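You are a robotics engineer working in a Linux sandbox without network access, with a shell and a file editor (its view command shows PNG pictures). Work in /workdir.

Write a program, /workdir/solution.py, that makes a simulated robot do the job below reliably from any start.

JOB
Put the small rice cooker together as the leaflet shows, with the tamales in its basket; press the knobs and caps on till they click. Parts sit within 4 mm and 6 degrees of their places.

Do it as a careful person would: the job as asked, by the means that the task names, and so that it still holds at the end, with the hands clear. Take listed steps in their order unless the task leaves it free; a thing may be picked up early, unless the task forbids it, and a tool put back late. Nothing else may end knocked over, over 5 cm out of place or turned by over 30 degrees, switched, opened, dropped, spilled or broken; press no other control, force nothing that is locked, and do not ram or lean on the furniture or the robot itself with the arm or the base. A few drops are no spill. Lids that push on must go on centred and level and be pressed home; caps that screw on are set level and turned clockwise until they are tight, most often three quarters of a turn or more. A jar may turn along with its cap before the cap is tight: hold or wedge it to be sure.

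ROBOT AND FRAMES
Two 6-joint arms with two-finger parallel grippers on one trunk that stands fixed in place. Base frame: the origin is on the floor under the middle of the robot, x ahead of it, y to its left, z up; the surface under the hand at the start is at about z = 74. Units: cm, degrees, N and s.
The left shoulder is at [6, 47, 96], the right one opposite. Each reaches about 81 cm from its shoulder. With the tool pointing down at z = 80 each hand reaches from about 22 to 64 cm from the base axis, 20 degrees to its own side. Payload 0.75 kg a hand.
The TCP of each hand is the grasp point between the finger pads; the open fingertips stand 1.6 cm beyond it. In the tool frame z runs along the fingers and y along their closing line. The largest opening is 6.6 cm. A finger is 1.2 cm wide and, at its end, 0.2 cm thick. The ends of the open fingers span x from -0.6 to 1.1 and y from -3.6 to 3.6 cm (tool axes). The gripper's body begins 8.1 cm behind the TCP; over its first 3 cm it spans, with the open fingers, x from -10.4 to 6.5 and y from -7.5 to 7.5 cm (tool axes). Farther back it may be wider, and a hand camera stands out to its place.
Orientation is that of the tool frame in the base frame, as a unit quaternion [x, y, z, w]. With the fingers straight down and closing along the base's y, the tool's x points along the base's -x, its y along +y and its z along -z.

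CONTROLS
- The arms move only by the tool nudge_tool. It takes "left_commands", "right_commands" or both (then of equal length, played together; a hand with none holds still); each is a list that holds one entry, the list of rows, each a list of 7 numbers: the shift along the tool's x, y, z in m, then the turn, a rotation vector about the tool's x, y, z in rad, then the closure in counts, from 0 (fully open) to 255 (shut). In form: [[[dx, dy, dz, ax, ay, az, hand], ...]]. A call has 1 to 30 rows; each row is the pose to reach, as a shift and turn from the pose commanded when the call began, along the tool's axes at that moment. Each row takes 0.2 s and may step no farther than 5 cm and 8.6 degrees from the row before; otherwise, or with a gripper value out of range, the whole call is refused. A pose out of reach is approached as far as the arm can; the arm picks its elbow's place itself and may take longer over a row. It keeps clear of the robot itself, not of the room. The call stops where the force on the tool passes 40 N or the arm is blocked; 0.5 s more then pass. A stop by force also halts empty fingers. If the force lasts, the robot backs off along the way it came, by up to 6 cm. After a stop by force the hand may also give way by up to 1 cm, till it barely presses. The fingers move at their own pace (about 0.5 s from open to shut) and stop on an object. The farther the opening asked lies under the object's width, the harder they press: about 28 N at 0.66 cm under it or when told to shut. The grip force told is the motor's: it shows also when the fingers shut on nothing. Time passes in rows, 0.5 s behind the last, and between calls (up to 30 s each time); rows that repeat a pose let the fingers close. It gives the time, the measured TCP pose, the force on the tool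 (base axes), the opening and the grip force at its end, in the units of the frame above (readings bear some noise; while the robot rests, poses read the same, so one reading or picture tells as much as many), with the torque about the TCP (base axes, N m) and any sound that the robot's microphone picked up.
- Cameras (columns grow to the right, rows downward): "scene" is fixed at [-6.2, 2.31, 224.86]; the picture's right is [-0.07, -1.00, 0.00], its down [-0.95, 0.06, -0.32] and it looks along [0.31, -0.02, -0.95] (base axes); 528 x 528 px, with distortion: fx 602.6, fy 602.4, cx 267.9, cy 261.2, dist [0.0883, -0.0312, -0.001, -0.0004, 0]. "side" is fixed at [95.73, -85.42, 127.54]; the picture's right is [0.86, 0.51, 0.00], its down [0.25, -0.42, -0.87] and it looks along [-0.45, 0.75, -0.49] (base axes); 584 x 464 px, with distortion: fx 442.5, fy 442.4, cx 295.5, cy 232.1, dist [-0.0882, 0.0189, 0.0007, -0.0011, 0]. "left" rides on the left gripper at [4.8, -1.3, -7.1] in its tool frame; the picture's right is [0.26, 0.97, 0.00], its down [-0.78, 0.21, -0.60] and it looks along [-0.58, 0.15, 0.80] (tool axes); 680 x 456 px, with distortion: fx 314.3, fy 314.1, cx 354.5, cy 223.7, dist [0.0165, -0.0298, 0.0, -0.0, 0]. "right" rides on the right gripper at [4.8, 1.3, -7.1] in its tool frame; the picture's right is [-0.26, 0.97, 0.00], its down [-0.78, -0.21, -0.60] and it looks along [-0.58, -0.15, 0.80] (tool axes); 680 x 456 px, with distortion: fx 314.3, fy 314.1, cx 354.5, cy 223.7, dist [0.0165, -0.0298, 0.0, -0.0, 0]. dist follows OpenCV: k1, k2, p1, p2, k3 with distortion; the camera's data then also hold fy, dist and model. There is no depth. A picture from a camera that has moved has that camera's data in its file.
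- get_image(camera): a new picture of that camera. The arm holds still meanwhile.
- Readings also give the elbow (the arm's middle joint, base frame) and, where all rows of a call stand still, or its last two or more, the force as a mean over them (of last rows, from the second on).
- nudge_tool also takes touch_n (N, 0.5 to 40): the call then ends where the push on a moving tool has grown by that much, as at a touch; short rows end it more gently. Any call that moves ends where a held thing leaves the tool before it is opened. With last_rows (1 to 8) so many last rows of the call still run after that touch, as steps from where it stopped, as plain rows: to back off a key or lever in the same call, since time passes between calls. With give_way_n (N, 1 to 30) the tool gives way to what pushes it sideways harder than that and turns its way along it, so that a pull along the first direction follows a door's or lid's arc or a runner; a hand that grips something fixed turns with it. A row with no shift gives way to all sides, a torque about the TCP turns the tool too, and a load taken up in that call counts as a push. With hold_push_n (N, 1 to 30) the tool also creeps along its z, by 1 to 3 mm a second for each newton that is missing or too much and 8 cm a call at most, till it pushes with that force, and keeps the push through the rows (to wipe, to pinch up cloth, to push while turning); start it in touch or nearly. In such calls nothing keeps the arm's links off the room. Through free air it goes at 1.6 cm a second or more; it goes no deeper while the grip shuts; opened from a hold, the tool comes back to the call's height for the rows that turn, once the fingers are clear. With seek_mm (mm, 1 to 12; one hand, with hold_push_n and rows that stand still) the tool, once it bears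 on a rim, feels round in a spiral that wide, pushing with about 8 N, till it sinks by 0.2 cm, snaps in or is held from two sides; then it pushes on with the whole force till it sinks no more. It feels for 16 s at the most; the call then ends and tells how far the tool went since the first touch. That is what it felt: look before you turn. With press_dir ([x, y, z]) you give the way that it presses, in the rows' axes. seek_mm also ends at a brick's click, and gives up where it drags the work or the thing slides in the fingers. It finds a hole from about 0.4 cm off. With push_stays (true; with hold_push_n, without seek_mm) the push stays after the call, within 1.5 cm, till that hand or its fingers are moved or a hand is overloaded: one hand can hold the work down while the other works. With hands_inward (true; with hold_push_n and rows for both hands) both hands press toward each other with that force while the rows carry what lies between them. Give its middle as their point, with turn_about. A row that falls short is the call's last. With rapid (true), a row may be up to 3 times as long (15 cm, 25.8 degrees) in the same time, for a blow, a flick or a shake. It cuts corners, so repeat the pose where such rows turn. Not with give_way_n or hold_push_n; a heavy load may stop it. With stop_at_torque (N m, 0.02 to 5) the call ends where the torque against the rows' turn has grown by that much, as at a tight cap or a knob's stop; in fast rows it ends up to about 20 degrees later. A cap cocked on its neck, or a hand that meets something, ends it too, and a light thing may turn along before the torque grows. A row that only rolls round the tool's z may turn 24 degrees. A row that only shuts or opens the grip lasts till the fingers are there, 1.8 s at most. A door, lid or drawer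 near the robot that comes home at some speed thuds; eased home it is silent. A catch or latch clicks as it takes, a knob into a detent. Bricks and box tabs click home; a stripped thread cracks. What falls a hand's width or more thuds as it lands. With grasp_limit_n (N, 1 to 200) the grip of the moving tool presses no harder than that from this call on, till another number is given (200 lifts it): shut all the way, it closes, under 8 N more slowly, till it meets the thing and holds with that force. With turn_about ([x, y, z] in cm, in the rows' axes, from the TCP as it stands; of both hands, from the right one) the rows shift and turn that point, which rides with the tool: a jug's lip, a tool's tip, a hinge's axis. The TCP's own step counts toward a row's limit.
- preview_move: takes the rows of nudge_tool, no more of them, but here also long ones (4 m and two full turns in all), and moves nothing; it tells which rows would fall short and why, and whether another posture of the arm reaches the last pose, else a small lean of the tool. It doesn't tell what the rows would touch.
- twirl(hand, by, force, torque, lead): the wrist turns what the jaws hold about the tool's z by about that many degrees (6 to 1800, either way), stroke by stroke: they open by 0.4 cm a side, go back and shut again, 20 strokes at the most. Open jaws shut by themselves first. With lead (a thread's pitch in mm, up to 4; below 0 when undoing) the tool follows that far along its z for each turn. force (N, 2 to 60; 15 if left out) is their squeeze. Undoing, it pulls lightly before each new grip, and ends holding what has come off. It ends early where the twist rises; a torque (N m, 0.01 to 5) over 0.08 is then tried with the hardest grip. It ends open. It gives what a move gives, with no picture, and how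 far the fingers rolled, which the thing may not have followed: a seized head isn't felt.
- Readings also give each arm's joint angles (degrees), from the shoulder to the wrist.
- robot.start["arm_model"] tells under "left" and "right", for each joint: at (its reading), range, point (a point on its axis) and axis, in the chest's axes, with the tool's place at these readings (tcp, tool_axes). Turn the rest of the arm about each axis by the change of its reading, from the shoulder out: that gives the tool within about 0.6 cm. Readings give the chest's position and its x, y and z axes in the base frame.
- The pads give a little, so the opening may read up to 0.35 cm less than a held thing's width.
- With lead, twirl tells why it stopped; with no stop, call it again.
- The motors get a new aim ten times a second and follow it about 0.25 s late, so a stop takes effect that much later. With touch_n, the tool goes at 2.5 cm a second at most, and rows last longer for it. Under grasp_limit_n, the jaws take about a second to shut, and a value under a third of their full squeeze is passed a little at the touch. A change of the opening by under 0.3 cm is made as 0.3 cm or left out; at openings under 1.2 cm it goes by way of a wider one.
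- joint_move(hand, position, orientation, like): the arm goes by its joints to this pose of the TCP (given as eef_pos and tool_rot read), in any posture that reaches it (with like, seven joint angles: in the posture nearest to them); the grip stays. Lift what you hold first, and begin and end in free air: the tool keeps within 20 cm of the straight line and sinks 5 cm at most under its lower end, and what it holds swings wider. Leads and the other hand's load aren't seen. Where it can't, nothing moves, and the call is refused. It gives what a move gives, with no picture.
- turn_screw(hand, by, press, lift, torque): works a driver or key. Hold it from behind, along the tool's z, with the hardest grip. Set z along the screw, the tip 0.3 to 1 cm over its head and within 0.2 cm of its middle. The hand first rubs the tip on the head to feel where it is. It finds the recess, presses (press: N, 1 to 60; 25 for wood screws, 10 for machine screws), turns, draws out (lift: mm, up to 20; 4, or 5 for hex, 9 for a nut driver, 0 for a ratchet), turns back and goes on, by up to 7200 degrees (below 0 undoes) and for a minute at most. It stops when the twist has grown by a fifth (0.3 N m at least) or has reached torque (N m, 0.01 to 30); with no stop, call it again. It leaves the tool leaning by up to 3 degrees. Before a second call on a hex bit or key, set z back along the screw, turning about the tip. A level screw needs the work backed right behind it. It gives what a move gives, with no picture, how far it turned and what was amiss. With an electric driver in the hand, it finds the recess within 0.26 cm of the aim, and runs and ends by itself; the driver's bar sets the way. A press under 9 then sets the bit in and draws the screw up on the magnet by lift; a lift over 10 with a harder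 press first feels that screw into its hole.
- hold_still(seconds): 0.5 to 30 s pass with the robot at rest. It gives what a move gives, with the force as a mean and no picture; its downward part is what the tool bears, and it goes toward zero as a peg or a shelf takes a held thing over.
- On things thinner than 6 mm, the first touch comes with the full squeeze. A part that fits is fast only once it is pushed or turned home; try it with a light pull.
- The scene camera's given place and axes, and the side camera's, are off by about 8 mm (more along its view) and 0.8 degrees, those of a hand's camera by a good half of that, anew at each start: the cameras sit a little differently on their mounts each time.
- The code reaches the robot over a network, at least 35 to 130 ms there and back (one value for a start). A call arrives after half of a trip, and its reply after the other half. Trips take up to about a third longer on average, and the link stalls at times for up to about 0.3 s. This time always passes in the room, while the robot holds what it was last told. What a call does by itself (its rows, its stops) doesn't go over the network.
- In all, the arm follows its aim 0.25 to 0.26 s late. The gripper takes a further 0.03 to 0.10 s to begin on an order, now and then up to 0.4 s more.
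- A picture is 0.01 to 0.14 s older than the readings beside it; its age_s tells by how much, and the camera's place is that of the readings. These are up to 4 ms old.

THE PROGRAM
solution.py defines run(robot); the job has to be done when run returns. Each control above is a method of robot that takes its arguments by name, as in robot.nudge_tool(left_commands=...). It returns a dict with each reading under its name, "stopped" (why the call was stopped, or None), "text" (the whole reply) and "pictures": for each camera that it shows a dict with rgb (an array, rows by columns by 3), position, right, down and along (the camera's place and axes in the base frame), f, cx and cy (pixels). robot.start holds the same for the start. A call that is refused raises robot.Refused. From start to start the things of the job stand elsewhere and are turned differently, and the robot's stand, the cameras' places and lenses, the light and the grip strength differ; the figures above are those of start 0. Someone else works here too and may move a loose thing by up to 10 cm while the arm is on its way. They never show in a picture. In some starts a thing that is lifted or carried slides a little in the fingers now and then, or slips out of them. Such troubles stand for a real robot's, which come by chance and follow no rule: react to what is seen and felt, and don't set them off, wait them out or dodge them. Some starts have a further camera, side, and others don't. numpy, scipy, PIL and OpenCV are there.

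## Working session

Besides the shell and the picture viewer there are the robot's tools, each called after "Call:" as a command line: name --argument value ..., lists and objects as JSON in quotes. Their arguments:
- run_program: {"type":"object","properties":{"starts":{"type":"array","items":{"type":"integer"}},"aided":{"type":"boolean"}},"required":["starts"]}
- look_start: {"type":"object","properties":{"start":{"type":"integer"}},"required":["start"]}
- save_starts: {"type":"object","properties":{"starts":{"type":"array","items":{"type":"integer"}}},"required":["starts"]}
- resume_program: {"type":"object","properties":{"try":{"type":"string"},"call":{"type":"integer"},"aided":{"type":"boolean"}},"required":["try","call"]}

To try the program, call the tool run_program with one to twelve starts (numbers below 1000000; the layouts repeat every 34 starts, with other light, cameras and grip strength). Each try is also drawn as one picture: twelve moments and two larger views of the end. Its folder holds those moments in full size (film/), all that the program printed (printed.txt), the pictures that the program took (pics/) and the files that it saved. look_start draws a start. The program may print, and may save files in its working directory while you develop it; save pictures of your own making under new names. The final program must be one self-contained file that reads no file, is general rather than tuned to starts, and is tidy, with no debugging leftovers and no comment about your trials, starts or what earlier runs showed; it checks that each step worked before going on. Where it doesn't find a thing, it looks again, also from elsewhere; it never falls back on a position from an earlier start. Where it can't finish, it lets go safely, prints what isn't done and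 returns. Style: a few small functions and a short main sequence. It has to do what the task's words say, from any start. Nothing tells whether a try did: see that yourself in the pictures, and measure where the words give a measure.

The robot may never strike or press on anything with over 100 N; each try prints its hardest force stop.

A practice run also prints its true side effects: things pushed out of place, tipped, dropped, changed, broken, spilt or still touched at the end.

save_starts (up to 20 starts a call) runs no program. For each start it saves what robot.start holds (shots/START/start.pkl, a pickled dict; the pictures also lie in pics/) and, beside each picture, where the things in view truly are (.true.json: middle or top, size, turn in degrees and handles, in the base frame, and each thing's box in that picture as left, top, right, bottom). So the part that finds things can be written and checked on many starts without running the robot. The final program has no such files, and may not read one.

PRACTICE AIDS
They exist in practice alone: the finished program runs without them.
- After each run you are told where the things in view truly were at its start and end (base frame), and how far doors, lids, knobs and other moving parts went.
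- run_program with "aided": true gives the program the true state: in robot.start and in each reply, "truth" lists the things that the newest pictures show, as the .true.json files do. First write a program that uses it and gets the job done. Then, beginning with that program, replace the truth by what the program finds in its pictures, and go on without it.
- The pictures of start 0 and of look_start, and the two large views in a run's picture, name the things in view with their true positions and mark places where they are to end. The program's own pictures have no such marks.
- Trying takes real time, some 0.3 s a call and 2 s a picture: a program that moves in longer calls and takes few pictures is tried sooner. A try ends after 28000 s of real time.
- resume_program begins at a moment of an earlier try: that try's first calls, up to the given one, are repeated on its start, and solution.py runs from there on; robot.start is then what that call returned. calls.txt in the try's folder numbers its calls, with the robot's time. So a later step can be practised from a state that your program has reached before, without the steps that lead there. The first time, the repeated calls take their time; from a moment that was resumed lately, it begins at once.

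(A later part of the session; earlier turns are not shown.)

```bash
cd /workdir; cat src/f_find.py src/g_plan.py
```

```text
# ---------------------------------------------------------------- finding things

# mean and deviation of lightness, redness and blueness (see View.colours)
WHITE = (0.40, -0.17, 0.23), (0.22, 0.10, 0.10)
GREY = (0.17, -0.16, 0.26), (0.20, 0.09, 0.10)
BLACK = (-1.15, -0.13, 0.28), (0.40, 0.15, 0.20)
GREEN = (-0.45, -0.60, -0.32), (0.45, 0.18, 0.18)
BLUE = (-0.20, -0.50, 0.62), (0.45, 0.17, 0.20)
RED = (-0.60, 0.85, 0.00), (0.45, 0.35, 0.25)
ORANGE = (-0.30, 0.45, -0.55), (0.40, 0.20, 0.25)
MAIZE = (0.08, -0.02, -0.17), (0.32, 0.07, 0.08)
BARE = (-0.10, 0.00, -0.05), (0.60, 0.12, 0.15)

# Half length and half width from above, height, and the least turn after which it looks the same (0: round).
Kind = namedtuple("Kind", "colour length width height period")
KINDS = {
    "body": Kind(WHITE, 9.2, 9.2, 11.5, 360), "basket": Kind(GREEN, 8.3, 8.3, 5.0, 180),
    "pot": Kind(BLACK, 7.5, 7.5, 9.4, 0), "outer lid": Kind(WHITE, 8.9, 8.9, 2.4, 360),
    "inner lid": Kind(GREY, 8.4, 8.4, 1.0, 0), "drip cup": Kind(BLUE, 2.3, 2.3, 4.8, 0),
    "vent cap": Kind(GREEN, 1.45, 1.45, 1.7, 0), "button cap": Kind(ORANGE, 1.05, 1.05, 1.6, 0),
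    "float valve": Kind(RED, 0.8, 0.8, 2.7, 0), "paddle holder": Kind(BLACK, 2.0, 2.0, 6.1, 0),
    "lid knob": Kind(BLACK, 1.9, 1.9, 2.2, 0), "paddle": Kind(GREY, 0.9, 0.9, 17.0, 180),
    "timer knob": Kind(GREY, 1.35, 1.35, 1.8, 0), "tamale": Kind(MAIZE, 3.9, 1.3, 2.2, 180),
    "leaflet": Kind(WHITE, 21, 21, 30, 360),
    "paddle socket": Kind(BLACK, 0.9, 0.9, 3.45, 0), "valve socket": Kind(BLACK, 0.5, 0.5, 1.0, 0),
}
BIG = ("body", "basket", "pot", "outer lid", "inner lid")
TOP_HEAVY = ("paddle", "float valve")
FIXTURES = ("leaflet", "paddle socket", "valve socket")
WHOLE_TABLE = (22, -68), (84, 68)
MAT = (16.5, 15.5)  # half length and half width

# A way to rest on the table: the pose over the middle of its footprint, that footprint at some heights,
# the turns that have to be tried, and how likely it is.
Stance = namedtuple("Stance", "pose length width heights yaws odds")


def stances(name):
    kind = KINDS[name]
    if name == "leaflet":
        return [Stance(frame(rotation=turn(EY, 28.6)), 0, 0, [10], np.arange(-15, 16, 5), 1.0)]
    heights = np.arange(kind.height - 0.2, 1.5, -3.5) if name.startswith("paddle") else [kind.height - 0.2]
    yaws = np.arange(0, kind.period + 1e-3, 4 if name in BIG else 12)
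    standing = Stance(np.eye(4), kind.length, kind.width, heights, yaws, 1.0)
    on_side = frame((-kind.height / 2, 0, kind.width), turn(EY, 90) @ turn(EZ, 90))
    lying = Stance(on_side, kind.height / 2, kind.width, [1.5 * kind.width], np.arange(0, 360, 15), 0.9)
    return [standing] if name in (*BIG, *FIXTURES, "tamale") else [standing, lying]


def oblong(stance):
    return stance.length > stance.width + 1


def likeness(colours, name):
    mean, deviation = np.float32(KINDS[name].colour if name in KINDS else BARE)
    return np.exp(-0.5 * np.square((colours - mean) / deviation).sum(-1))


def colour_maps(views, masks, name, grid, heights):
    """For each place of the grid: how much the views see the thing's colour at these heights, and how much they see."""
    sums = 0.0
    for view, mask in zip(views, masks):
        layers = np.float32(np.dstack([mask * likeness(view.colours, name), mask]))
        sharpness = np.minimum(view.focal[0] / np.linalg.norm(grid - view.pose[:3, 3], axis=2) / 8, 1) ** 2
        for height in heights:
            pixels = view.project(grid + height * EZ)
            sums += sample(layers, pixels) * (sharpness * view.shows(pixels) / len(heights) / len(views))[..., None]
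    return np.float32(sums)


def contrast(maps, stance, yaw, cell, wall):
    """How much more of the colour lies on the footprint than just round it, wherever it is laid."""
    reach = int((max(stance.length, stance.width) + 1.5) / cell)
    x, y = (np.dstack(np.mgrid[-reach:reach + 1, -reach:reach + 1][::-1] * cell) @ turn(EZ, yaw)[:2, :2]).transpose(2, 0, 1)
    outside = np.hypot((np.abs(x) - abs(stance.length - stance.width)).clip(0), y) - stance.width
    inner, outer = (cv2.filter2D(maps, -1, np.float32(zone / zone.sum()))
                    for zone in ((outside < 0) & (outside > -wall), (outside > 0.3) & (outside < 1.4)))
    return inner[..., 0] / (inner[..., 1] + 0.02) - 0.8 * outer[..., 0] / (outer[..., 1] + 0.005)


def coloured_places(name, stance, views, masks, area):
    """The places whose colours look most like the thing."""
    cell = 0.6 if name in BIG else 0.35
    grid = table_grid(cell, *area)
    maps = colour_maps(views, masks, name, grid, stance.heights)
    yaws = np.arange(0, 180, 10 if oblong(stance) else 180)
    scores = np.array([contrast(maps, stance, yaw, cell, 1.5 if name == "body" else 99) for yaw in yaws])
    best = scores.max(0)
    for _ in range(3 if name in BIG else 10):
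        spot = np.unravel_index(best.argmax(), best.shape)
        if best[spot] > max(0.03, 0.25 * scores.max()):
            for reverse in (0, 180) if oblong(stance) and stance.odds < 1 else (0,):
                yield upright(grid[spot], yaws[scores[:, spot[0], spot[1]].argmax()] + reverse)
        best[np.linalg.norm(grid - grid[spot], axis=2) < max(3, stance.length)] = 0


class Guess:
    """A thing put on trial at some place, with the views that show that place best."""

    def __init__(self, name, stance, place, views, others):
        self.stance, self.anchor, self.large = stance, Node(place), name in BIG or name == "leaflet"
        self.thing, middle = Thing(name, stance.pose, self.anchor), place[:3, 3] + EZ * stance.heights[0] / 2
        self.views = sorted((view for view in views if view.shows(view.project(middle))),
                            key=lambda view: np.linalg.norm(view.pose[:3, 3] - middle) / view.focal[0])[:5]
        self.others = [other for other in others if np.linalg.norm(other.pose[:3, 3] - middle) < 25]
        self.score = self.slide(3.5 if self.large else 2.1, 21)

    def slide(self, reach, count):
        """Moves along the table to where the edges fit best, and tells how much speaks for that place."""
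        steps = np.linspace(-reach, reach, count)
        slides = np.dstack([*np.meshgrid(steps, steps), np.zeros((count, count))]).reshape(-1, 3)
        score = np.zeros(len(slides))
        for view in self.views:
            points, pixels, normals, weight = (column[::2] for column in view.outline(self.thing, self.others))
            if len(points):
                rates = np.stack([view.project(points + d) - pixels for d in np.eye(3)], 1)
                coarse = self.large and np.abs(rates[0]).max() > 5
                score += weight @ (view.edginess(pixels[:, None] + slides @ rates, normals, coarse)[0] - 0.2)
        score = cv2.GaussianBlur(score.reshape(count, count), (0, 0), 0.7)
        self.anchor.local = shifted(self.anchor.local, slides[score.argmax()])
        return score.max()

    def settle(self, reaches):
        belief = Belief()
        belief.doubt(self.anchor, spread((0.6, 0.6, 0.2), looseness(self.thing.name) / (1 if len(self.views) > 1 else 3)))
        seen = self.views, [self.thing], self.others
        belief.fit(*seen, reaches, 0.0 if self.large else belief.grope(*seen))

    def refine(self):
        self.settle((7, 4) if self.large else (4,))
        place, turns = self.anchor.local, []
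        for yaw in [0] if oblong(self.stance) or self.thing.name == "leaflet" else self.stance.yaws:
            self.anchor.local = place @ upright((0, 0, 0), yaw)
            turns.append((self.slide(0, 1) if self.large else self.slide(1, 11), self.anchor.local))
        self.anchor.local = max(turns, key=lambda option: option[0])[1]
        self.settle((5, 3, 2))
        middle = apply(self.thing.pose, [[0, 0, min(KINDS[self.thing.name].height / 2, 3)]])
        apart = all(other.shape.distance(apply(inv(other.pose), middle))[0] > 0 for other in self.others)
        seen = self.views, self.thing, self.others
        self.score = apart * self.stance.odds * agreement(*seen) - max(0.25 - tint(*seen), 0)
        return self


def agreement(views, thing, others):
    """The share of the thing's outline that lies on edges, over the views; little outline counts for less."""
    shares, amounts = np.array([view.support(thing, others) for view in views] + [(0, 8)]).T
    return shares @ amounts / amounts.sum()


def tint(views, thing, others):
    """How much of the thing's colour lies just inside its outline."""
    inside = []
    for view in views:
        points, pixels, normals, weight = view.outline(thing, others)
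        depth = np.maximum(0.4 * view.focal[0] / np.linalg.norm(points - view.pose[:3, 3], axis=1), 2.5)
        if np.any(weight == 1):
            inside.extend(likeness(sample(view.colours, (pixels - depth[:, None] * normals)[weight == 1]), thing.name))
    return np.mean(inside) if inside else 0.0


def looseness(name):
    """How far a thing may tilt (degrees) where it lies on the edge of a mat, and how far it may be turned."""
    return np.array([1, 1, 0]) * min(6, 9 / KINDS[name].length) + [0, 0, 10]


def find(name, views, others, area=WHOLE_TABLE, everywhere=False):
    """The best guess for a thing that is none of the others, and its score. Goes by colour, or tries everywhere."""
    masks = [view.without([apply(other.pose, hull) for other in others for hull in other.shape.hulls()], 2)
             for view in views]
    best, score = None, 0.0
    for stance in stances(name):
        if everywhere:
            spots = table_grid(7 if name in BIG or name == "leaflet" else 4, *area).reshape(-1, 3)
            places = [upright(spot, yaw) for spot in spots for yaw in (stance.yaws if name == "leaflet" else [0])]
        else:
            places = coloured_places(name, stance, views, masks, area)
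        guesses = sorted((Guess(name, stance, place, views, others) for place in places), key=lambda guess: -guess.score)
        for guess in guesses[:4]:
            if guess.views and score < 0.52 and guess.refine().score > score:
                best, score = Thing(name, guess.thing.pose), guess.score
        if score >= 0.52 or everywhere:
            break
    return best, score


def on_mats(mats, points):
    """Which of the points are over one of the mats."""
    return np.any([np.all(np.abs(apply(inv(mat), points)[..., :2]) < MAT, -1) for mat in mats], 0)


def find_mats(views, things):
    """The poses of the two mats: on either side, the oblong in which the least bare wood shows."""
    masks = [view.without([apply(t.pose, hull) for t in things for hull in t.shape.hulls()], 2) for view in views]
    grid, yaws = table_grid(1), range(-12, 13, 2)
    wood, seen = np.moveaxis(colour_maps(views, masks, "table", grid, [0]), 2, 0)
    oblongs = [on_mats([upright((0, 0, 0), yaw)], table_grid(1, (-22, -22), (23, 23))) for yaw in yaws]
    scores = np.array([cv2.filter2D((0.35 * seen - wood) / (seen + 0.005), -1, np.float32(oblong), borderType=cv2.BORDER_CONSTANT)
                       for oblong in oblongs])
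    bests = [np.unravel_index(np.argmax(scores * (side * grid[..., 1] > 15)), scores.shape) for side in (1, -1)]
    return [upright(grid[row, column], yaws[i]) for i, row, column in bests]
# ---------------------------------------------------------------- planning

BACK_OFF = 5.0
ROUND = np.arange(0, 360, 10)

# Where the pads can take a part: upright poses with their costs, the width, and how much wider the fingers let go.
Hold = namedtuple("Hold", "poses costs width room")
Move = namedtuple("Move", "cost arm grasp target final")


def round_hold(height, radius, offsets=(0,)):
    poses = np.vstack([upright((0, 0, height), ROUND) @ frame(offset * EX) for offset in offsets])
    return Hold(poses, 1.5 * np.repeat(np.abs(offsets), len(ROUND)), 2 * radius, 1.6)


def wall_hold(height, radius, thickness):
    poses = np.vstack([upright((0, 0, height), ROUND) @ upright(radius * EX, side) for side in (90, -90)])
    return Hold(poses, np.zeros(len(poses)), thickness, 2.2)


def length_hold(height, middle, width):
    along, lean, yaw = np.array(list(itertools.product(range(-2, 3), range(-14, 15, 7), (0, 180)))).T
    poses = frame(middle * EZ, turn(EX, lean)) @ upright(along[:, None] * EX + (height - middle) * EZ, yaw)
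    return Hold(poses, 0.05 * along ** 2 + np.abs(lean) / 9, width, 0.7)


HOLDS = {
    "timer knob": round_hold(1.45, 1.35), "button cap": round_hold(1.38, 1.05), "vent cap": round_hold(1.4, 1.45),
    "lid knob": round_hold(1.4, 1.9), "float valve": round_hold(2.35, 0.79), "drip cup": round_hold(4.35, 2.29),
    "paddle holder": round_hold(5.6, 1.99), "paddle": round_hold(8.0, 0.9, (0, 0.3, -0.3)),
    "inner lid": round_hold(2.6, 0.8), "outer lid": round_hold(3.55, 1.7), "tamale": length_hold(1.7, 1.14, 2.7),
    "pot": wall_hold(8.5, 7.4, 0.2), "basket": wall_hold(3.7, 8.245, 0.25), "body": wall_hold(9.8, 8.52, 1.4),
}


@functools.cache
def grasps(name):
    """All tool poses, in the part's frame, in which it can be held, and how little each is liked."""
    hold, tilts = HOLDS[name], np.arange(-175, 180, 5)[:, None]
    poses = hold.poses @ frame(rotation=pointing(0, tilts)) @ frame(-PAD)
    return poses.reshape(-1, 4, 4), (np.square((tilts - 20) / 70) + hold.costs).ravel()


def gaps(centres, radii, things, floor=TABLE + 0.4):
    """For stacks of balls: the least distance, up to 3 cm, from the things, the table, the wall and the platform."""
    points, shape = centres.reshape(-1, 3), centres.shape[:-1]
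    (x, y, z), radii = points.T, np.broadcast_to(radii, shape).ravel()
    least = np.minimum(np.min([z - floor, 62.5 - y, np.maximum(x - 19.3, z - 83.5)], 0) - radii, 3)
    for thing in things:
        corners, reach = apply(thing.pose, thing.shape.corners), radii[:, None] + 3
        near = np.all((points > corners.min(0) - reach) & (points < corners.max(0) + reach), 1)
        if near.any():
            least[near] = np.minimum(least[near], thing.shape.distance(apply(inv(thing.pose), points[near])) - radii[near])
    return least.reshape(shape).min(-1)


def strain(q):
    """How awkward joint angles are; infinite where they cannot be reached."""
    spare = np.minimum(q - JOINT_RANGE[0], JOINT_RANGE[1] - q)
    cost = np.sum(np.square((1 - spare / (10, 6, 30, 50, 15, 40)).clip(0)), -1) + np.square((3.4 - q[..., 2] / 7).clip(0))
    return np.where(np.all(spare > 0, -1), cost, np.inf)


def lowest(name, pose):
    return apply(pose, SHAPES[name].corners)[:, 2].min()


def grasp_costs(arm, name, pose, holds, rise, things):
    """For a part at a pose: the cost of each grasp, with room to lift the part and to back off."""
    tools = pose @ holds
    ways = [tools, shifted(tools, rise * EZ), tools @ frame(-2 * EZ), tools @ frame(-BACK_OFF * EZ)]
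    cost, least = np.where(tools[:, 2, 2] < -0.2, 0.0, np.inf), np.full(len(tools), 3.0)
    for way in ways:
        ok = np.isfinite(cost)
        cost[ok] = np.maximum(cost[ok], strain(arm.solve(way[ok])))
    floor = min(lowest(name, pose), TABLE + 0.4)
    for way, part in zip(ways, (pose, shifted(pose, rise * EZ), pose, pose)):
        ok = np.isfinite(cost) & (least > 0.1)
        if ok.any():
            centres, radii = arm.balls(arm.solve(way[ok]), HOLDS[name].width + HOLDS[name].room)
            radii -= 0.2 * (radii < 0.3)
            least[ok] = np.minimum(least[ok], gaps(centres, radii, [*things, Thing(name, part)], floor))
    return np.where(least > 0.1, cost + (6 if name == "tamale" else 2) * np.square((1 - least / 0.7).clip(0)), np.inf)


def first_costs(arms, part, lift, things):
    """For each arm the cost of taking the part up in each grasp; grasps like those that failed cost more."""
    holds, dislike = grasps(part.name)
    return [dislike + grasp_costs(arm, part.name, part.pose, holds, lift, things)
            + sum(1.5 * np.exp(-np.square(angle(holds[:, :3, 2], move.grasp[:3, 2]) / 25))
                  for move in part.failures if move.arm is arm) for arm in arms]


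def best_move(arms, name, holds, first, targets, rise, things):
    """The cheapest way to one of the (pose, cost) targets, given each arm's cost for taking up each grasp."""
    best = Move(np.inf, None, None, None, True)
    for (target, extra), (arm, costs) in itertools.product(sorted(targets, key=lambda t: t[1]), zip(arms, first)):
        ok = np.flatnonzero(costs + extra < best.cost)
        if len(ok):
            total = costs[ok] + extra + grasp_costs(arm, name, target, holds[ok], rise, things)
            if total.min() < best.cost:
                best = Move(total.min(), arm, holds[ok[total.argmin()]], target, True)
    return best


def plan(arms, part, lift, targets, rise, things, rests):
    """The next move for a part: straight to a target or, where that is awkward, to a rest on the table."""
    (holds, dislike), name = grasps(part.name), part.name
    first = first_costs(arms, part, lift, things)
    best = best_move(arms, name, holds, first, targets, rise, things)
    if best.cost < 3.0 + min(extra for _, extra in targets) or np.isinf(first).all():
        return best
    last = [dislike + np.min([extra + grasp_costs(arm, name, target, holds, rise, things) for target, extra in targets], 0)
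            for arm in arms]
    for count, rest in enumerate(rests):
        onward = best_move(arms, name, holds, last, [(rest, 2.0)], 2, things).cost
        if onward < best.cost:
            move = best_move(arms, name, holds, first, [(rest, onward)], 2, things)
            best = move._replace(final=False) if move.cost < best.cost else best
        if best.cost < 2.5 + np.min(first) + np.min(last) + 0.01 * count:
            break
    return best


def route(arm, goal, clearance):
    """Joint angles by which the arm gets to those of the goal clear of everything, or None."""
    ends = np.array([arm.q, goal])
    poses, room, stops = arm.pose_at(ends), clearance(ends), ends

    def spare(q):
        """The clearances at these joint angles, leaving out where it is as tight as at a nearby end of the way."""
        away, free = np.linalg.norm(arm.pose_at(q)[:, None, :3, 3] - poses[:, :3, 3], axis=2), clearance(q)
        return np.where(free > (room - 0.2 + 0.15 * away).min(1), 3, free)

    @functools.cache
    def margin(i, j):
        count = int(np.abs(stops[i] - stops[j]) @ [1, 1, 0.8, 0.3, 0.4, 0.2] / 1.2) + 2
        return spare(np.linspace(stops[i], stops[j], count)).min()

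    for pose in poses:
        inward = unit((arm.shoulder[:3, 3] - pose[:3, 3]) * [1, 1, 0])
        shifts = np.array(list(itertools.product((3, 7, 12, 18, 25), (0, 5, 12), (0, -8, 8))))
        q = arm.solve(shifted(pose, shifts @ [EZ, inward, np.cross(EZ, inward)]))
        stops = np.vstack([stops, q[np.isfinite(strain(q))]])
    for least in (1.8, 1.0, 0.3):
        usable = spare(stops) > least
        lengths = np.where(usable & usable[:, None], np.linalg.norm(stops - stops[:, None], axis=2) + 8, np.inf)
        while (onto := dijkstra(lengths, indices=1, return_predecessors=True)[1])[0] >= 0:
            way = [0]
            while way[-1] != 1:
                way.append(onto[way[-1]])
            tight = next((leg for leg in zip(way, way[1:]) if margin(*sorted(leg)) <= least), None)
            if tight is None:
                return stops[way[1:]]
            lengths[tight, tight[::-1]] = np.inf
```

```bash
cd /workdir; cat src/h_cell.py
```

```text
# ---------------------------------------------------------------- the robot at its table

# Spots for the left hand (mirrored for the right): x, y, z, azimuth and tilt.
REST, TUCKED = (22, 28, 106, -45, 0), (7, 19, 104, -88, 0)
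TOUR = ((34, 20, 102, -45, 10), (20, 16, 102, -20, 0), (38, 6, 103, -10, 15), (45, 22, 104, -85, 15),
        (52, 42, 102, -40, 0), (36, 48, 101, -80, 10), (22, 46, 101, 0, 0))
SURE, FAIR, FAINT = 0.4, 0.3, 0.22


def spot(arm, x, y, z, azimuth, tilt):
    return joint_angles(inv(arm.shoulder) @ frame((x, y * arm.side, z), pointing(azimuth * arm.side, tilt)))


def visit(arm, place):
    """Goes straight to a spot high over the table."""
    for _ in range(3):
        with contextlib.suppress(Trouble):
            return arm.go([spot(arm, *place)])


class Cell:
    """The two arms, the things on the table and the belief that ties them together."""

    def __init__(self, robot):
        self.robot, self.belief, self.things, self.lost = robot, Belief(), [], set()
        self.mats = self.bounds = None
        self.arms = [Arm(robot, self.belief, name) for name in ("left", "right")]
        self.arms[0].partner, self.arms[1].partner = self.arms[::-1]
        self.overhead = self.belief.doubt(Node(camera_pose(robot.start["pictures"]["scene"])), spread(1, 0.8))

    def named(self, name):
        return [thing for thing in self.things if thing.name == name]

    def others(self, thing):
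        return [other for other in self.things if other is not thing]

    def clearance(self, arm, q):
        """For stacks of joint angles: how far the arm and its load keep from everything."""
        centres, radii = arm.balls(q, arm.opening)
        if arm.held:
            points, sizes = arm.held.shape.skin
            points = apply(arm.pose_at(q) @ inv(arm.tool.pose) @ arm.held.pose, points)
            centres, radii = np.concatenate([centres, points], 1), np.r_[radii, sizes]
        partner, sizes = arm.partner.balls(arm.partner.q, WIDEST)
        apart = np.linalg.norm(centres[:, :, None] - partner[sizes > 1.5], axis=3) - sizes[sizes > 1.5] - radii[:, None]
        return np.minimum(gaps(centres, radii, self.others(arm.held)), apart.min((1, 2)) - 3)

    def travel(self, arm, goal):
        """Takes the arm to these joint angles, round whatever is in the way."""
        if not np.isfinite(goal).all():
            raise Trouble(f"the {arm.name} arm cannot reach there")
        if np.abs(goal - arm.q).max() > 2:
            way = route(arm, goal, functools.partial(self.clearance, arm))
            if way is None:
                raise Trouble(f"the {arm.name} arm has no clear way")
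            for stop in way:
                arm.go([stop])

    def withdraw(self, arm):
        self.travel(arm, spot(arm, *REST))

    def picture(self, arm=None):
        name = arm.name if arm else "scene"
        return self.robot.get_image(camera=name)["pictures"][name]

    def align(self, arm, pictures):
        """Fits the camera's mount to the fingers, which stand out dark and sharp in the mean of its pictures."""
        mean = np.float32(np.mean([picture["rgb"] for picture in pictures], 0))
        view = View({**pictures[0], "rgb": mean}, arm.camera)
        fingers = Thing("fingers", np.eye(4), arm.tool, finger_edges(arm.opening))
        points, _, normals, _ = view.outline(fingers, [])
        shifts, steps = 0.1 * np.mgrid[-12:13, -12:13, -18:19].reshape(3, -1).T, []
        for batch in np.array_split(shifts @ arm.tool.pose[:3, :3].T, 25):
            pixels = view.project(points - batch[:, None])
            steps.extend(np.abs(sample(mean, pixels + 3 * normals) - sample(mean, pixels - 3 * normals)).sum((1, 2)))
        arm.camera.local = shifted(arm.camera.local, shifts[np.argmax(steps)])
        for _ in range(4):
            self.belief.fit([view], [fingers], [], (4, 2))

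    def view(self, arm=None, picture=None):
        """A picture, a new one if none is given, from a hand or from overhead, less the arms."""
        view = View(picture or self.picture(arm), arm.camera if arm else self.overhead)
        for seen in self.arms:
            if seen is arm:
                view.free = view.without([apply(arm.tool.pose, hull) for hull in finger_hulls(arm.opening)], 5)
            else:
                view.cover(*seen.balls(seen.q, seen.opening))
        return view

    def register(self, view):
        """Corrects the arm's model from one picture of known things, however far off it still is."""
        belief, things, before, outcomes = self.belief, self.things, self.belief.save(), []
        belief.follow([view])
        amounts = {thing: view.outline(thing, things)[3].sum() for thing in things if thing.name in BIG}
        seen = sorted((thing for thing in amounts if amounts[thing] > 30), key=lambda thing: -amounts[thing])
        for first in range(len(seen)):
            for thing in seen[first:] + seen[:first]:
                belief.lock(view, thing, things)
            belief.fit([view], seen, things, (10, 6, 3, 2))
            shares, sizes = np.array([view.support(thing, things) for thing in seen]).T
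            outcomes.append((shares @ sizes / (sizes.sum() + 8), belief.save()))
            belief.restore(before)
            if outcomes[-1][0] > 0.55:
                break
        share, state = max(outcomes, key=lambda outcome: outcome[0], default=(0, before))
        belief.restore(state if share > 0.42 else before)
        belief.follow([view])
        return share > 0.42

    def discover(self, name, views, least, slack=0.3, **where):
        """Adds the thing to the known ones if the views show it."""
        thing, score = find(name, views, self.things, **where)
        note("find", name, round(score, 2))  # DBG
        if score > least:
            self.things.append(thing)
            self.put(thing, thing.pose, slack)
        return score > least

    def put(self, thing, pose, slack=0.3):
        """Takes the thing to rest on the table in about this pose; a small one that seems level is level."""
        tilt = looseness(thing.name)[0] / 2 if pose[2, 2] > 0.7 else 7
        if tilt > 1.9 and pose[2, 2] > np.cos(np.radians(4.5)):
            pose, tilt = upright(pose[:3, 3], heading(pose[:3, 0])), 0.5
        thing.parent, thing.local = None, pose
        self.attach(thing, None, spread((slack, slack, 0.2), (tilt, tilt, 3)))
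        self.lost.discard(thing)

    def survey(self):
        """Calibrates the arms against the big parts on a tour of the table, and finds everything in its pictures."""
        belief, shots = self.belief, []
        for arm in self.arms:
            visit(arm, REST)
            visit(arm, TUCKED)
        overhead = self.view()
        self.discover("leaflet", [overhead], FAIR, 5, area=((64, -36), (86, 50)), everywhere=True)
        for name in BIG:
            self.discover(name, [overhead], SURE, 5)
        belief.fit([overhead], self.things, self.things, (3, 2))
        for arm in self.arms:
            tour = []
            for place in (REST, *TOUR, REST):
                visit(arm, place)
                tour += [(arm.q, self.picture(arm))] if place in TOUR else []
            self.align(arm, [picture for _, picture in tour])
            now = arm.q
            for q, picture in tour:
                arm.stand(q)
                view = self.view(arm, picture)
                shots.append((arm, q, view, self.register(view)))
            arm.stand(now)
        for name in BIG:
            if not self.named(name):
                self.discover(name, [view for *_, view, good in shots if good], SURE)
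        for arm, q, view, _ in shots:
            now = arm.q
            arm.stand(q)
            self.register(view)
            arm.stand(now)
        belief.fit([overhead], self.things, self.things, (3, 2))
        views = [overhead] + [view for *_, view, _ in shots]
        for name in (*KINDS, "tamale", "tamale"):
            if name == "tamale" or name != "leaflet" and not self.named(name):
                self.discover(name, views, FAIR if name in FIXTURES else FAINT)
        self.mats = find_mats(views, self.things)
        taken = np.vstack([apply(thing.pose, thing.shape.corners[thing.shape.corners[:, 2] < 1])[:, :2] for thing in self.things])
        self.bounds = np.array([taken.min(0), taken.max(0)]).clip((24, -58), (72, 58))

    def track(self, views, thing, turns=()):
        """Finds the thing in the views, anywhere within its doubt, or else turned about its axis. Tells how well it fits."""
        belief, before, outcomes = self.belief, self.belief.save(), []
        for yaw in (0, *turns):
            for guides in ([], views, views[::-1][:1]):
                thing.local = thing.local @ upright((0, 0, 0), yaw)
                if turns:
                    belief.doubt(thing, [np.r_[0, 0, 0, 0.1 * thing.local[:3, 2]]], 1)
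                for view in guides:
                    belief.lock(view, thing, self.things)
                belief.fit(views, [thing], self.things, (4, 2.5), belief.grope(views, [thing], self.things))
                share = max(agreement([view], thing, self.things) for view in views)
                outcomes.append((agreement(views, thing, self.things) - abs(yaw) / 1000, share, belief.save()))
                belief.restore(before)
                if outcomes[-1][0] > 0.5:
                    break
        note("rolls", np.array([o[0] for o in outcomes])) if len(outcomes) > 3 else 0  # DBG
        _, share, state = max(outcomes, key=lambda outcome: outcome[0])
        belief.restore(state if share > FAINT else before)
        belief.follow(views)
        return share

    def orient(self, views, thing):
        """Turns a round thing about its axis to where its ribs or holes fit best."""
        start, period = thing.local, KINDS[thing.name].period

        def score(yaw):
            thing.local = start @ upright((0, 0, 0), yaw)
            return agreement(views, thing, self.things) - 0.01 * abs(yaw) ** 0.3

        thing.local = start @ upright((0, 0, 0), max(np.arange(-period / 2, period / 2, 2), key=score))

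    def refresh(self, views):
        """Fits everything that the views show near where it is believed to be."""
        for thing in self.things:
            if thing.parent is None:
                self.belief.doubt(thing, spread((0.03, 0.03, 0.005), (0.02, 0.02, 0.1 * (KINDS[thing.name].period > 0))), 1)
        self.belief.follow(views)
        seen = [thing for thing in self.things
                if thing.name != "leaflet" and max(view.support(thing, self.things, 4)[0] for view in views) > SURE]
        self.belief.fit(views, seen, self.things, (6, 3, 2))

    def attach(self, thing, parent, deviations):
        """From now on the thing moves with this node."""
        thing.local = inv(parent.pose) @ thing.pose if parent else thing.pose
        thing.parent = parent
        self.belief.doubt(thing, deviations * ([1] * 5 + [KINDS[thing.name].period > 0]) + 1e-3)

    def search(self, thing):
        """Finds a thing that is not where it was, from more and more places, which differ from time to time."""
        last, views, known = thing.pose[:3, 3], [], self.others(thing)
        places = TOUR + self.belief.random.uniform(-1, 1, np.shape(TOUR)) * (3, 3, 1, 15, 4) + (0, 0, 1, 0, 4)
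        stops = sorted(itertools.product(self.arms, places), key=lambda stop: np.linalg.norm(
            apply(stop[0].pose_at(spot(stop[0], *stop[1])), (-10, 0, 25))[:2] - last[:2]))
        for count, (arm, place) in enumerate(stops, 1):
            with contextlib.suppress(Trouble):
                self.withdraw(arm.partner)
                if arm.opening < WIDEST - 0.3:
                    self.withdraw(arm)
                    arm.set_fingers(WIDEST)
                self.travel(arm, spot(arm, *place))
                views.append(self.view(arm))
                self.refresh(views[-1:])
            if count in (2, 4, 8, len(stops)) and views:
                area = (np.maximum(last[:2] - 14, WHOLE_TABLE[0]), last[:2] + 14) if count < 8 else WHOLE_TABLE
                found, score = find(thing.name, views, [other for other in known if not other.rides_on(thing)], area)
                note("search", thing.name, count, round(score, 2))  # DBG
                if score > (SURE if count < len(stops) else FAIR):
                    self.things = [*known, thing]
                    return self.put(thing, found.pose)
        raise Trouble(f"the {thing.name} is nowhere to be seen")

    def rests(self, part, near=(35, 0), ghosts=()):
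        """Poses in which the part can be put down on a free place, level unless it is big; its own place first."""
        others, options = [*self.others(part), *ghosts], []
        for stance in stances(part.name):
            standing = stance.odds == 1
            if standing != (part.pose[2, 2] > 0.7) and standing == (part.name in TOP_HEAVY):
                continue
            margin = min(stance.length, 6) + 0.3
            places = np.vstack([table_grid(2.5, self.bounds[0] + margin, self.bounds[1] - margin).reshape(-1, 3), part.pose[:3, 3]])
            disc = np.vstack([turn(EZ, ROUND) @ EX * share for share in (1, 0.7, 0.35)])
            mat = on_mats(self.mats, places[:, None] + disc * (stance.length + 1.5 * (part.name not in BIG)))
            places[:, 2] = TABLE + 0.4 * mat.any(1)
            room = np.vstack([disc * stance.length + height * EZ for height in (1.5, 7.5)])
            places = places[(gaps(places[:, None] + room, 0.5, others, 0) > 1.5) & (mat.all(1) | ~mat.any(1) | (part.name in BIG))]
            away = np.linalg.norm(places[:, None, :2] - [near, part.pose[:2, 3]], axis=2)
            order = np.where(away[:, 1] < 0.1, 0, away[:, 0])
            yaws = range(0, 360, 60 if standing and not KINDS[part.name].period else 30)
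            options += [(order[i], [upright(places[i], yaw) @ stance.pose for yaw in yaws]) for i in np.argsort(order)[:50]]
        return [pose for _, poses in sorted(options, key=lambda option: option[0]) for pose in poses]
```

```bash
cd /workdir; sed -n 1,360p src/i_job.py
```

```text
# ---------------------------------------------------------------- handling

# A part, the one that bears it, its place on that and its turn against the body; the height over that place
# where it has to find its way in, the height where it is clear of everything, and whether it clicks.
Step = namedtuple("Step", "name base offset yaw entry clear click")
STEPS = (
    Step("timer knob", "body", (-2.6, -12.9, 4.04), 0, 0.78, 0.9, True),
    Step("button cap", "body", (2.6, -12.9, 4.04), 0, 0.78, 0.9, True),
    Step("pot", "body", (0, 0, 3.98), 0, 7.45, 7.6, False),
    Step("basket", "pot", (0, 0, 8.63), 0, 0.6, 0.8, False),
    Step("tamale", "basket", (0, 4.24, 1.2), 0, 0.0, 0.5, False),
    Step("tamale", "basket", (0, -4.24, 1.2), 0, 0.0, 0.5, False),
    Step("tamale", "basket", (0, 0, 1.2), 0, 0.0, 0.5, False),
    Step("inner lid", "basket", (0, 0, 4.28), 0, 0.7, 0.8, False),
    Step("outer lid", "inner lid", (0, 0, 0.2), 0, 2.0, 4.2, False),
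    Step("float valve", "outer lid", (-5.5, 0, 1.15), 0, 1.22, 1.3, False),
    Step("vent cap", "outer lid", (5.5, 0, 2.4), 0, 0.9, 1.2, True),
    Step("lid knob", "inner lid", (0, 0, 4.2), 0, 0.9, 1.0, True),
    Step("paddle holder", "body", (9.3, -8.4, 3.95), 0, 4.45, 4.5, False),
    Step("drip cup", "body", (-9.3, -8.4, 5.22), 0, 3.18, 3.2, False),
    Step("paddle", "paddle holder", (0, 0, 0.45), 47.9, 5.65, 5.8, False),
)
HOVER = 2.4
TURNABLE = ("basket", "outer lid")
WATCHED = (*BIG, "tamale", "paddle")
ROLLS = (-14, 14, -28, 28)

# Where a part is tried, three times a look, relative to where it is believed to go in.
PECKS = np.vstack([np.zeros((2, 3)), turn(EZ, 137.5 * np.arange(16)) @ EX * np.linspace(0.08, 0.25, 16)[:, None]])


def ideal(step):
    """The part's place in the body's frame."""
    below = next((ideal(other) for other in STEPS if other.name == step.base), np.eye(4))
    return below @ upright(step.offset, step.yaw)


def seat(things, step, trueness=0.0):
    """Where the part belongs: on its base as that now sits or, with more trueness, as that ought to sit."""
    base, body = (next(thing for thing in things if thing.name == name) for name in (step.base, "body"))
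    axes = body.pose[:3, :3]
    if step.base in TURNABLE:
        axes = axes @ turn(EZ, wrap(heading((inv(body.pose) @ base.pose)[:3, 0]), KINDS[step.base].period))
    pose = frame(base.pose[:3, 3], axes) @ upright(step.offset, step.yaw)
    return twisted(pose, twist_between(pose, body.pose @ ideal(step)) * trueness * [1, 1, 0, 0, 0, 1])


def variants(step):
    """The poses, relative to the seat, in which the part may be let go, and how little each is liked."""
    turns = [upright((0, 0, 0), yaw) for yaw in range(0, 360, KINDS[step.name].period or 10)]
    if step.name == "tamale":
        return [(frame(drop * EZ, turn(EX, lean)) @ pose, abs(lean) / 7)
                for pose in turns for lean, drop in ((0, 0.4), (7, 0.2), (-7, 0.2), (14, 0.25), (-14, 0.25))]
    if step.name == "paddle":
        return [(pose @ upright((0, 0, 0), skew), abs(skew) / 4) for pose in turns for skew in (0, 12, -12)]
    return [(shifted(pose, 0.4 * EZ * (step.name == "pot")), 0.0) for pose in turns]


def misfit(part, goal):
    """How far the part's middle is aside from and above the goal, how far it tilts and how far it is turned."""
    local, kind = inv(goal) @ part.pose, KINDS[part.name]
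    x, y, z = apply(local, kind.height / 2 * EZ)
    yaw = abs(wrap(heading(local[:3, 0]), kind.period)) if kind.period else 0.0
    return np.array([np.hypot(x, y), abs(z - kind.height / 2), angle(local[:3, 2], EZ), yaw])


def fault(things, part, turn_allowed=6.0):
    """How far the part is off its seat; 1 is as far as is allowed."""
    if part.step.click or part.parent is None:
        return 0.0 if part.clicked else np.inf
    allowed = np.array([0.4, 0.45, 2.6 if part.name in BIG else 6, turn_allowed])
    truenesses = (0, 0.9) if part.name in WATCHED and part.name != "paddle" else (0,)
    return max((misfit(part, seat(things, part.step, trueness)) / allowed).max() for trueness in truenesses)


def tool_goal(arm, target, rise=0.0):
    """The tool pose that brings the held part, as it now sits in the fingers, over the target."""
    part, target = arm.held, shifted(target, rise * EZ)
    held = inv(arm.tool.pose) @ part.pose
    if not KINDS[part.name].period:
        target = target @ upright((0, 0, 0), heading((arm.grasp @ held)[:3, 0]))
    return target @ inv(held)


def loose_parts(cell):
    return [thing for thing in cell.things if thing.parent is None and thing.name not in ("body", *FIXTURES)]


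def holding(arm):
    return arm.held is not None and arm.opening > HOLDS[arm.held.name].width / 2


def opening_for(cell, part, move):
    """As wide an opening as there is room for round the part."""
    hold, q = HOLDS[part.name], move.arm.solve(part.pose @ move.grasp)
    openings = np.minimum(hold.width + np.maximum([3.0, 2.0, 1.4, 0], hold.room), WIDEST)
    rooms = np.array([gaps(*move.arm.balls(q, opening), cell.things, min(lowest(part.name, part.pose), TABLE + 0.4))
                      for opening in openings])
    return openings[np.argmax(rooms > min(0.3, rooms[-1] - 0.05))]


def see_table(cell):
    """Sees from overhead that the big loose things are still where they were."""
    view = cell.view()
    for thing in cell.named("body") + loose_parts(cell):
        share, amount = view.support(thing, cell.things, 2.5)
        note("overhead", thing.name, round(share, 2), round(amount)) if amount > 110 and share < 0.45 else 0  # DBG
        if amount > 110 and share < 0.3:
            cell.lost.add(thing)
    if cell.lost:
        raise Trouble("something has been moved")


def reach_for(cell, part, move):
    """Brings the open fingers round the part, seeing on the way that it and its neighbours are still where they were."""
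    arm, planned = move.arm, part.pose
    cell.withdraw(arm.partner)
    arm.set_fingers(opening_for(cell, part, move))
    cell.travel(arm, arm.solve(part.pose @ move.grasp @ frame(-BACK_OFF * EZ)))
    if len(part.failures) < 4:
        see_table(cell)
    for close in (False, True):
        view = cell.view(arm)
        share = cell.track([view], part, ROLLS if part.name == "paddle" and part.pose[2, 2] < 0.7 else ())
        if part.name in TURNABLE and not close:
            cell.orient([view], part)
        check("pick", cell, part, share, [view])  # DBG
        if share < (FAINT if part.name == "tamale" else FAIR):
            cell.lost.add(part)
            raise Trouble(f"the {part.name} is not where it was")
        cell.refresh([view])
        if np.linalg.norm(twist_between(planned, part.pose) / spread(1.5, 12)) > 1:
            raise Trouble(f"the {part.name} stands otherwise than was thought")
        for _ in range(3):
            lag, force = arm.lag(part.pose @ move.grasp), arm.reading("contact_force")[2]
            if 0.6 < lag[2] < 3 and force > 15:
                raise Trouble(f"something keeps the hand from the {part.name}")
            if np.linalg.norm(lag) > 0.22 and not (0 < lag[2] < 0.6 and force > 9):
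                arm.move(part.pose @ move.grasp)


def grip(cell, part, move):
    """Shuts the fingers on the part, which from then on rides with them."""
    arm, width, opening = move.arm, HOLDS[part.name].width, move.arm.opening
    cell.lost.add(part)
    arm.set_fingers(0, grasp_limit_n=5 if part.name == "tamale" else 200)
    note("grip", arm.opening, arm.reading("finger_force"), arm.lag(part.pose @ move.grasp), arm.reading("contact_force"))  # DBG
    if not -0.55 < arm.opening - width < 0.3 or arm.opening < width / 2:
        arm.set_fingers(opening)
        raise Trouble(f"the fingers missed the {part.name}")
    aside = apply(inv(arm.tool.pose) @ part.pose @ move.grasp, PAD)[1]
    arm.pinch.local, arm.held, arm.grasp, arm.clicked, arm.snags = frame(PAD), part, move.grasp, False, 0
    cell.attach(part, arm.pinch, spread(0.02, 0.1))
    part.local = shifted(part.local, -aside * EY)
    cell.belief.doubt(arm.pinch, spread(0.1, 1.5 if part.name in WATCHED else 0.7))


def lift_up(cell, arm, height):
    lifted = shifted(arm.tool.pose, height * EZ)
    for _ in range(3):
        arm.move(lifted)
        if arm.lag(lifted)[2] > -0.8:
            break
    examine(cell, arm, [cell.view(arm)])


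def examine(cell, arm, views):
    """Sees how the part sits in the fingers, allowing for more and more of a slide."""
    part, best = arm.held, (-1, None)
    before = cell.belief.save()
    for scale in (1, 4):
        cell.belief.doubt(arm.pinch, scale * spread((0.1, 0.03, 0.1), 1.2 if part.name in BIG else (0.4, 1, 0.4)), 1)
        share = cell.track(views, part) - 0.015 * scale
        best = max(best, (share, cell.belief.save()), key=lambda option: option[0])
        cell.belief.restore(before)
        if share > SURE:
            break
    cell.belief.restore(best[1])
    cell.refresh(views)
    check("held", cell, part, best[0], views)  # DBG
    if best[0] < 0.2 or not holding(arm):
        raise Trouble(f"the {part.name} has slipped")


def watch(cell, arm):
    """Takes a hand to where its camera sees the whole cooker."""
    x, y, _ = cell.named("body")[0].pose[:3, 3]
    cell.travel(arm, spot(arm, x - 13, y * arm.side + 22, 105, -62, 30))
    if arm.opening < WIDEST - 0.3:
        arm.set_fingers(WIDEST)


def watch_blade(cell, paddle):
    """Takes a hand to where its camera sees the seated paddle's blade aslant, which shows best how it is turned."""
    away = cell.named("body")[0].pose[:3, :3] @ turn(EZ, -107) @ EX
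    pose = frame((*(paddle.pose[:3, 3] + 15 * away)[:2], 105), pointing(heading(-away), 25))
    arm = min(cell.arms, key=lambda arm: strain(arm.solve(pose)))
    for hand in (arm.partner, arm):
        cell.withdraw(hand)
    arm.set_fingers(WIDEST)
    cell.travel(arm, arm.solve(pose))
    return arm


def see_cooker(cell, step, views):
    """Sees anew where the body, the step's base and the lid are, as far as they show; they may have been pushed a little."""
    for thing in cell.things:
        if thing.name == "body" or thing.parent and thing.name in (step.base, "outer lid") and thing.step is not step:
            amount = max(view.support(thing, cell.things)[1] for view in views)
            if amount > (40 if step.name in BIG else 6):
                yaw = 0.15 if thing.name == "body" else 1.5 * (thing.name in TURNABLE)
                cell.belief.doubt(thing, spread((0.055, 0.055, 0.007), (0.02, 0.02, yaw)), 1)
                share = cell.track(views, thing)
                note("cooker", thing.name, round(share, 2), round(amount))  # DBG
                if share < FAIR and amount > 80:
                    cell.lost |= {thing, *cell.named("body")}
                    raise Trouble(f"the {thing.name} is not where it was")


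def look_over(cell, step, eyes):
    """Sees how the first of the hands holds its part over the cooker."""
    views = [cell.view(eye) for eye in eyes]
    see_cooker(cell, step, views)
    examine(cell, eyes[0], views)
    check("over", cell, eyes[0].held, 0, views, step)  # DBG


def peck(cell, arm, goal, entry):
    """Comes down lightly on the entry, from just above. Tells whether the part has gone in; if not, rises again."""
    arm.move(shifted(goal, (entry + 0.3) * EZ), 0.3)
    free, aim, bent = arm.reading("contact_force")[2], shifted(goal, (entry - 0.6) * EZ), 0
    if free > 16:
        cell.lost.add(cell.named("body")[0])
        raise Trouble(f"something is in the way of the {arm.held.name}")
    for _ in range(3):
        arm.move(aim, 0.2)
        note("peck", arm.lag(goal), "of", entry, "F", free, arm.reading("contact_force"))  # DBG
        if arm.lag(aim)[2] < 0.3:
            return True
        bent += arm.solve(aim) - arm.q
        if arm.reading("contact_force")[2] > free + 3:
            break
    arm.arrived = arm.q + bent
    arm.move(shifted(goal, (entry + 0.9) * EZ), 0.3)
    note("risen", arm.lag(goal) - entry * EZ)  # DBG
    return False


def press_home(arm, goal):
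    """Pushes harder and harder, as long as the part is well in, till it clicks."""
    for force in (8, 15, 21, 27):
        if not arm.clicked and arm.lag(goal)[2] < (0.6 if force == 8 else 0.4):
            arm.push(force)
            note("push", force, arm.lag(goal), arm.reading("contact_force"))  # DBG
    arm.push(0)
    return arm.clicked


def insert(cell, step, arm, variant, eyes):
    """Lines the held part up from above, always ending on the way down, and tries round till it goes in."""
    def goal(rise=0.0):
        return tool_goal(arm, seat(cell.things, step, 0.5 * (step.name == "tamale")) @ variant, rise)

    entry, refusals = step.entry - variant[2, 3], 0
    for offsets in PECKS.reshape(-1, 3, 3):
        for rise in (step.clear + 1.2, max(entry, 0) + 0.9):
            look_over(cell, step, eyes)
            arm.move(goal(rise), 0.3)
        for offset in offsets:
            if entry <= 0 or peck(cell, arm, shifted(goal(), offset), entry):
                for _ in range(3):
                    if arm.lag(goal())[2] > 0.2 and not arm.clicked:
                        arm.move(goal(), 0.3)
                check("down", cell, arm.held, 0, [], step)  # DBG
                if press_home(arm, goal()) if step.click else arm.lag(goal())[2] < 0.45:
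                    return
                refusals += 1
                break
        arm.move(goal(step.clear + HOVER))
        cell.belief.doubt(arm.pinch, spread(0.03, (0.3, 3, 0.3)), 1)
        cell.belief.doubt(cell.named("body")[0], spread((0.1, 0.1, 0), (0, 0, 0.7)) * (step.base == "body"), 1)
        if refusals > 1:
            break
    cell.lost.add(cell.named("body")[0])
    raise Trouble(f"the {step.name} does not go in")


def settle(cell, step, arm, variant, eyes):
    """Shifts the held part within the play of its seat till it is seen to sit well."""
    for allowed in (0.12, 0.13, 0.14, 0.16, 0.18, 0.2, 0.25, np.inf):
        look_over(cell, step, eyes)
        target = seat(cell.things, step, 0.5 * (step.name != "paddle")) @ variant
        if np.all(misfit(arm.held, target) < allowed * np.array([1, 2.2, 15, 11])):
            break
        for rise in (0.4, 0.0):
            arm.move(tool_goal(arm, target, rise), 0.2)


def inspect(cell, part, eyes):
    """Sees how a part that was let go has come to sit, and how its loose neighbours do."""
    views = [cell.view(eye) for eye in eyes]
    see_cooker(cell, part.step, views)
    for thing in [part] + [other for other in cell.named(part.name) if other is not part and other.parent]:
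        cell.belief.doubt(thing, spread((0.1, 0.1, 0.01), (0.1, 0.1, 1.5 * (KINDS[part.name].period > 0))), 1)
        share = cell.track(views, thing, ROLLS if thing.name == "paddle" else ())
        if thing.name in TURNABLE:
            cell.orient(views, thing)
        _, above, tilt, _ = misfit(thing, seat(cell.things, thing.step))
        check("placed", cell, thing, share, views, thing.step)  # DBG
        if share < FAIR and thing is part and not part.clicked:
            raise Trouble(f"the {part.name} is not to be seen in its place")
        if above < 0.25 and tilt < (1.6 if part.name in BIG else 3) and part.name != "paddle":
            cell.belief.level(thing, part.step.offset[2])
    cell.refresh(views)
    cell.lost.discard(part)
    check("final", cell, part, fault(cell.things, part), [], part.step)  # DBG


def place(cell, step, arm, variant, engaged):
    """Puts the held part in its seat unless it is engaged there, lets go of it and looks how it has come to sit."""
    part, eyes = arm.held, [arm, arm.partner] if step.name in WATCHED else [arm]
    if not engaged:
        cell.travel(arm, arm.solve(tool_goal(arm, seat(cell.things, step) @ variant, step.clear + HOVER)))
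    for eye in eyes[1:]:
        watch(cell, eye)
    if not engaged:
        insert(cell, step, arm, variant, eyes)
    if step.name in WATCHED:
        settle(cell, step, arm, variant, eyes)
    goal = seat(cell.things, step)
    x, y, _ = (inv(goal) @ part.pose)[:3, 3] * (step.name in WATCHED)
    part.parent, part.local = None, goal @ upright((x, y, 0), heading((inv(goal) @ part.pose)[:3, 0]))
    cell.attach(part, cell.named(step.base)[0], spread((0.15, 0.15, 0.2), 2) if not step.click else spread(0.05, 0.5))
    part.clicked, part.placings = step.click, part.placings + 1
    let_go(arm)
    if step.name in BIG:
        watch(cell, arm)
    inspect(cell, part, [watch_blade(cell, part)] if step.name == "paddle" else eyes)


def let_go(arm):
    """Opens the fingers, wider if they lean and the part may roll, and backs off."""
    hold, arm.held = HOLDS[arm.held.name], None
    arm.set_fingers(hold.width + hold.room + 3 * abs(arm.tool.pose[2, 1]))
    arm.move(arm.tool.pose @ frame(-BACK_OFF * EZ))


def put_down(cell, arm, target):
    """Lowers the held part to the target on the table, and lets go of it."""
    part = arm.held
    with contextlib.suppress(Trouble):
        arm.move(tool_goal(arm, target, 0.8))
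        for _ in range(3):
            if arm.lag(tool_goal(arm, target))[2] > 0.15 and arm.reading("contact_force")[2] < 9:
                arm.move(tool_goal(arm, target, -0.1), 0.2)
    cell.put(part, twisted(target, twist_between(target, part.pose) * [1, 1, 0, 0, 0, 1]))
    let_go(arm)


def carry(cell, arm, target):
```

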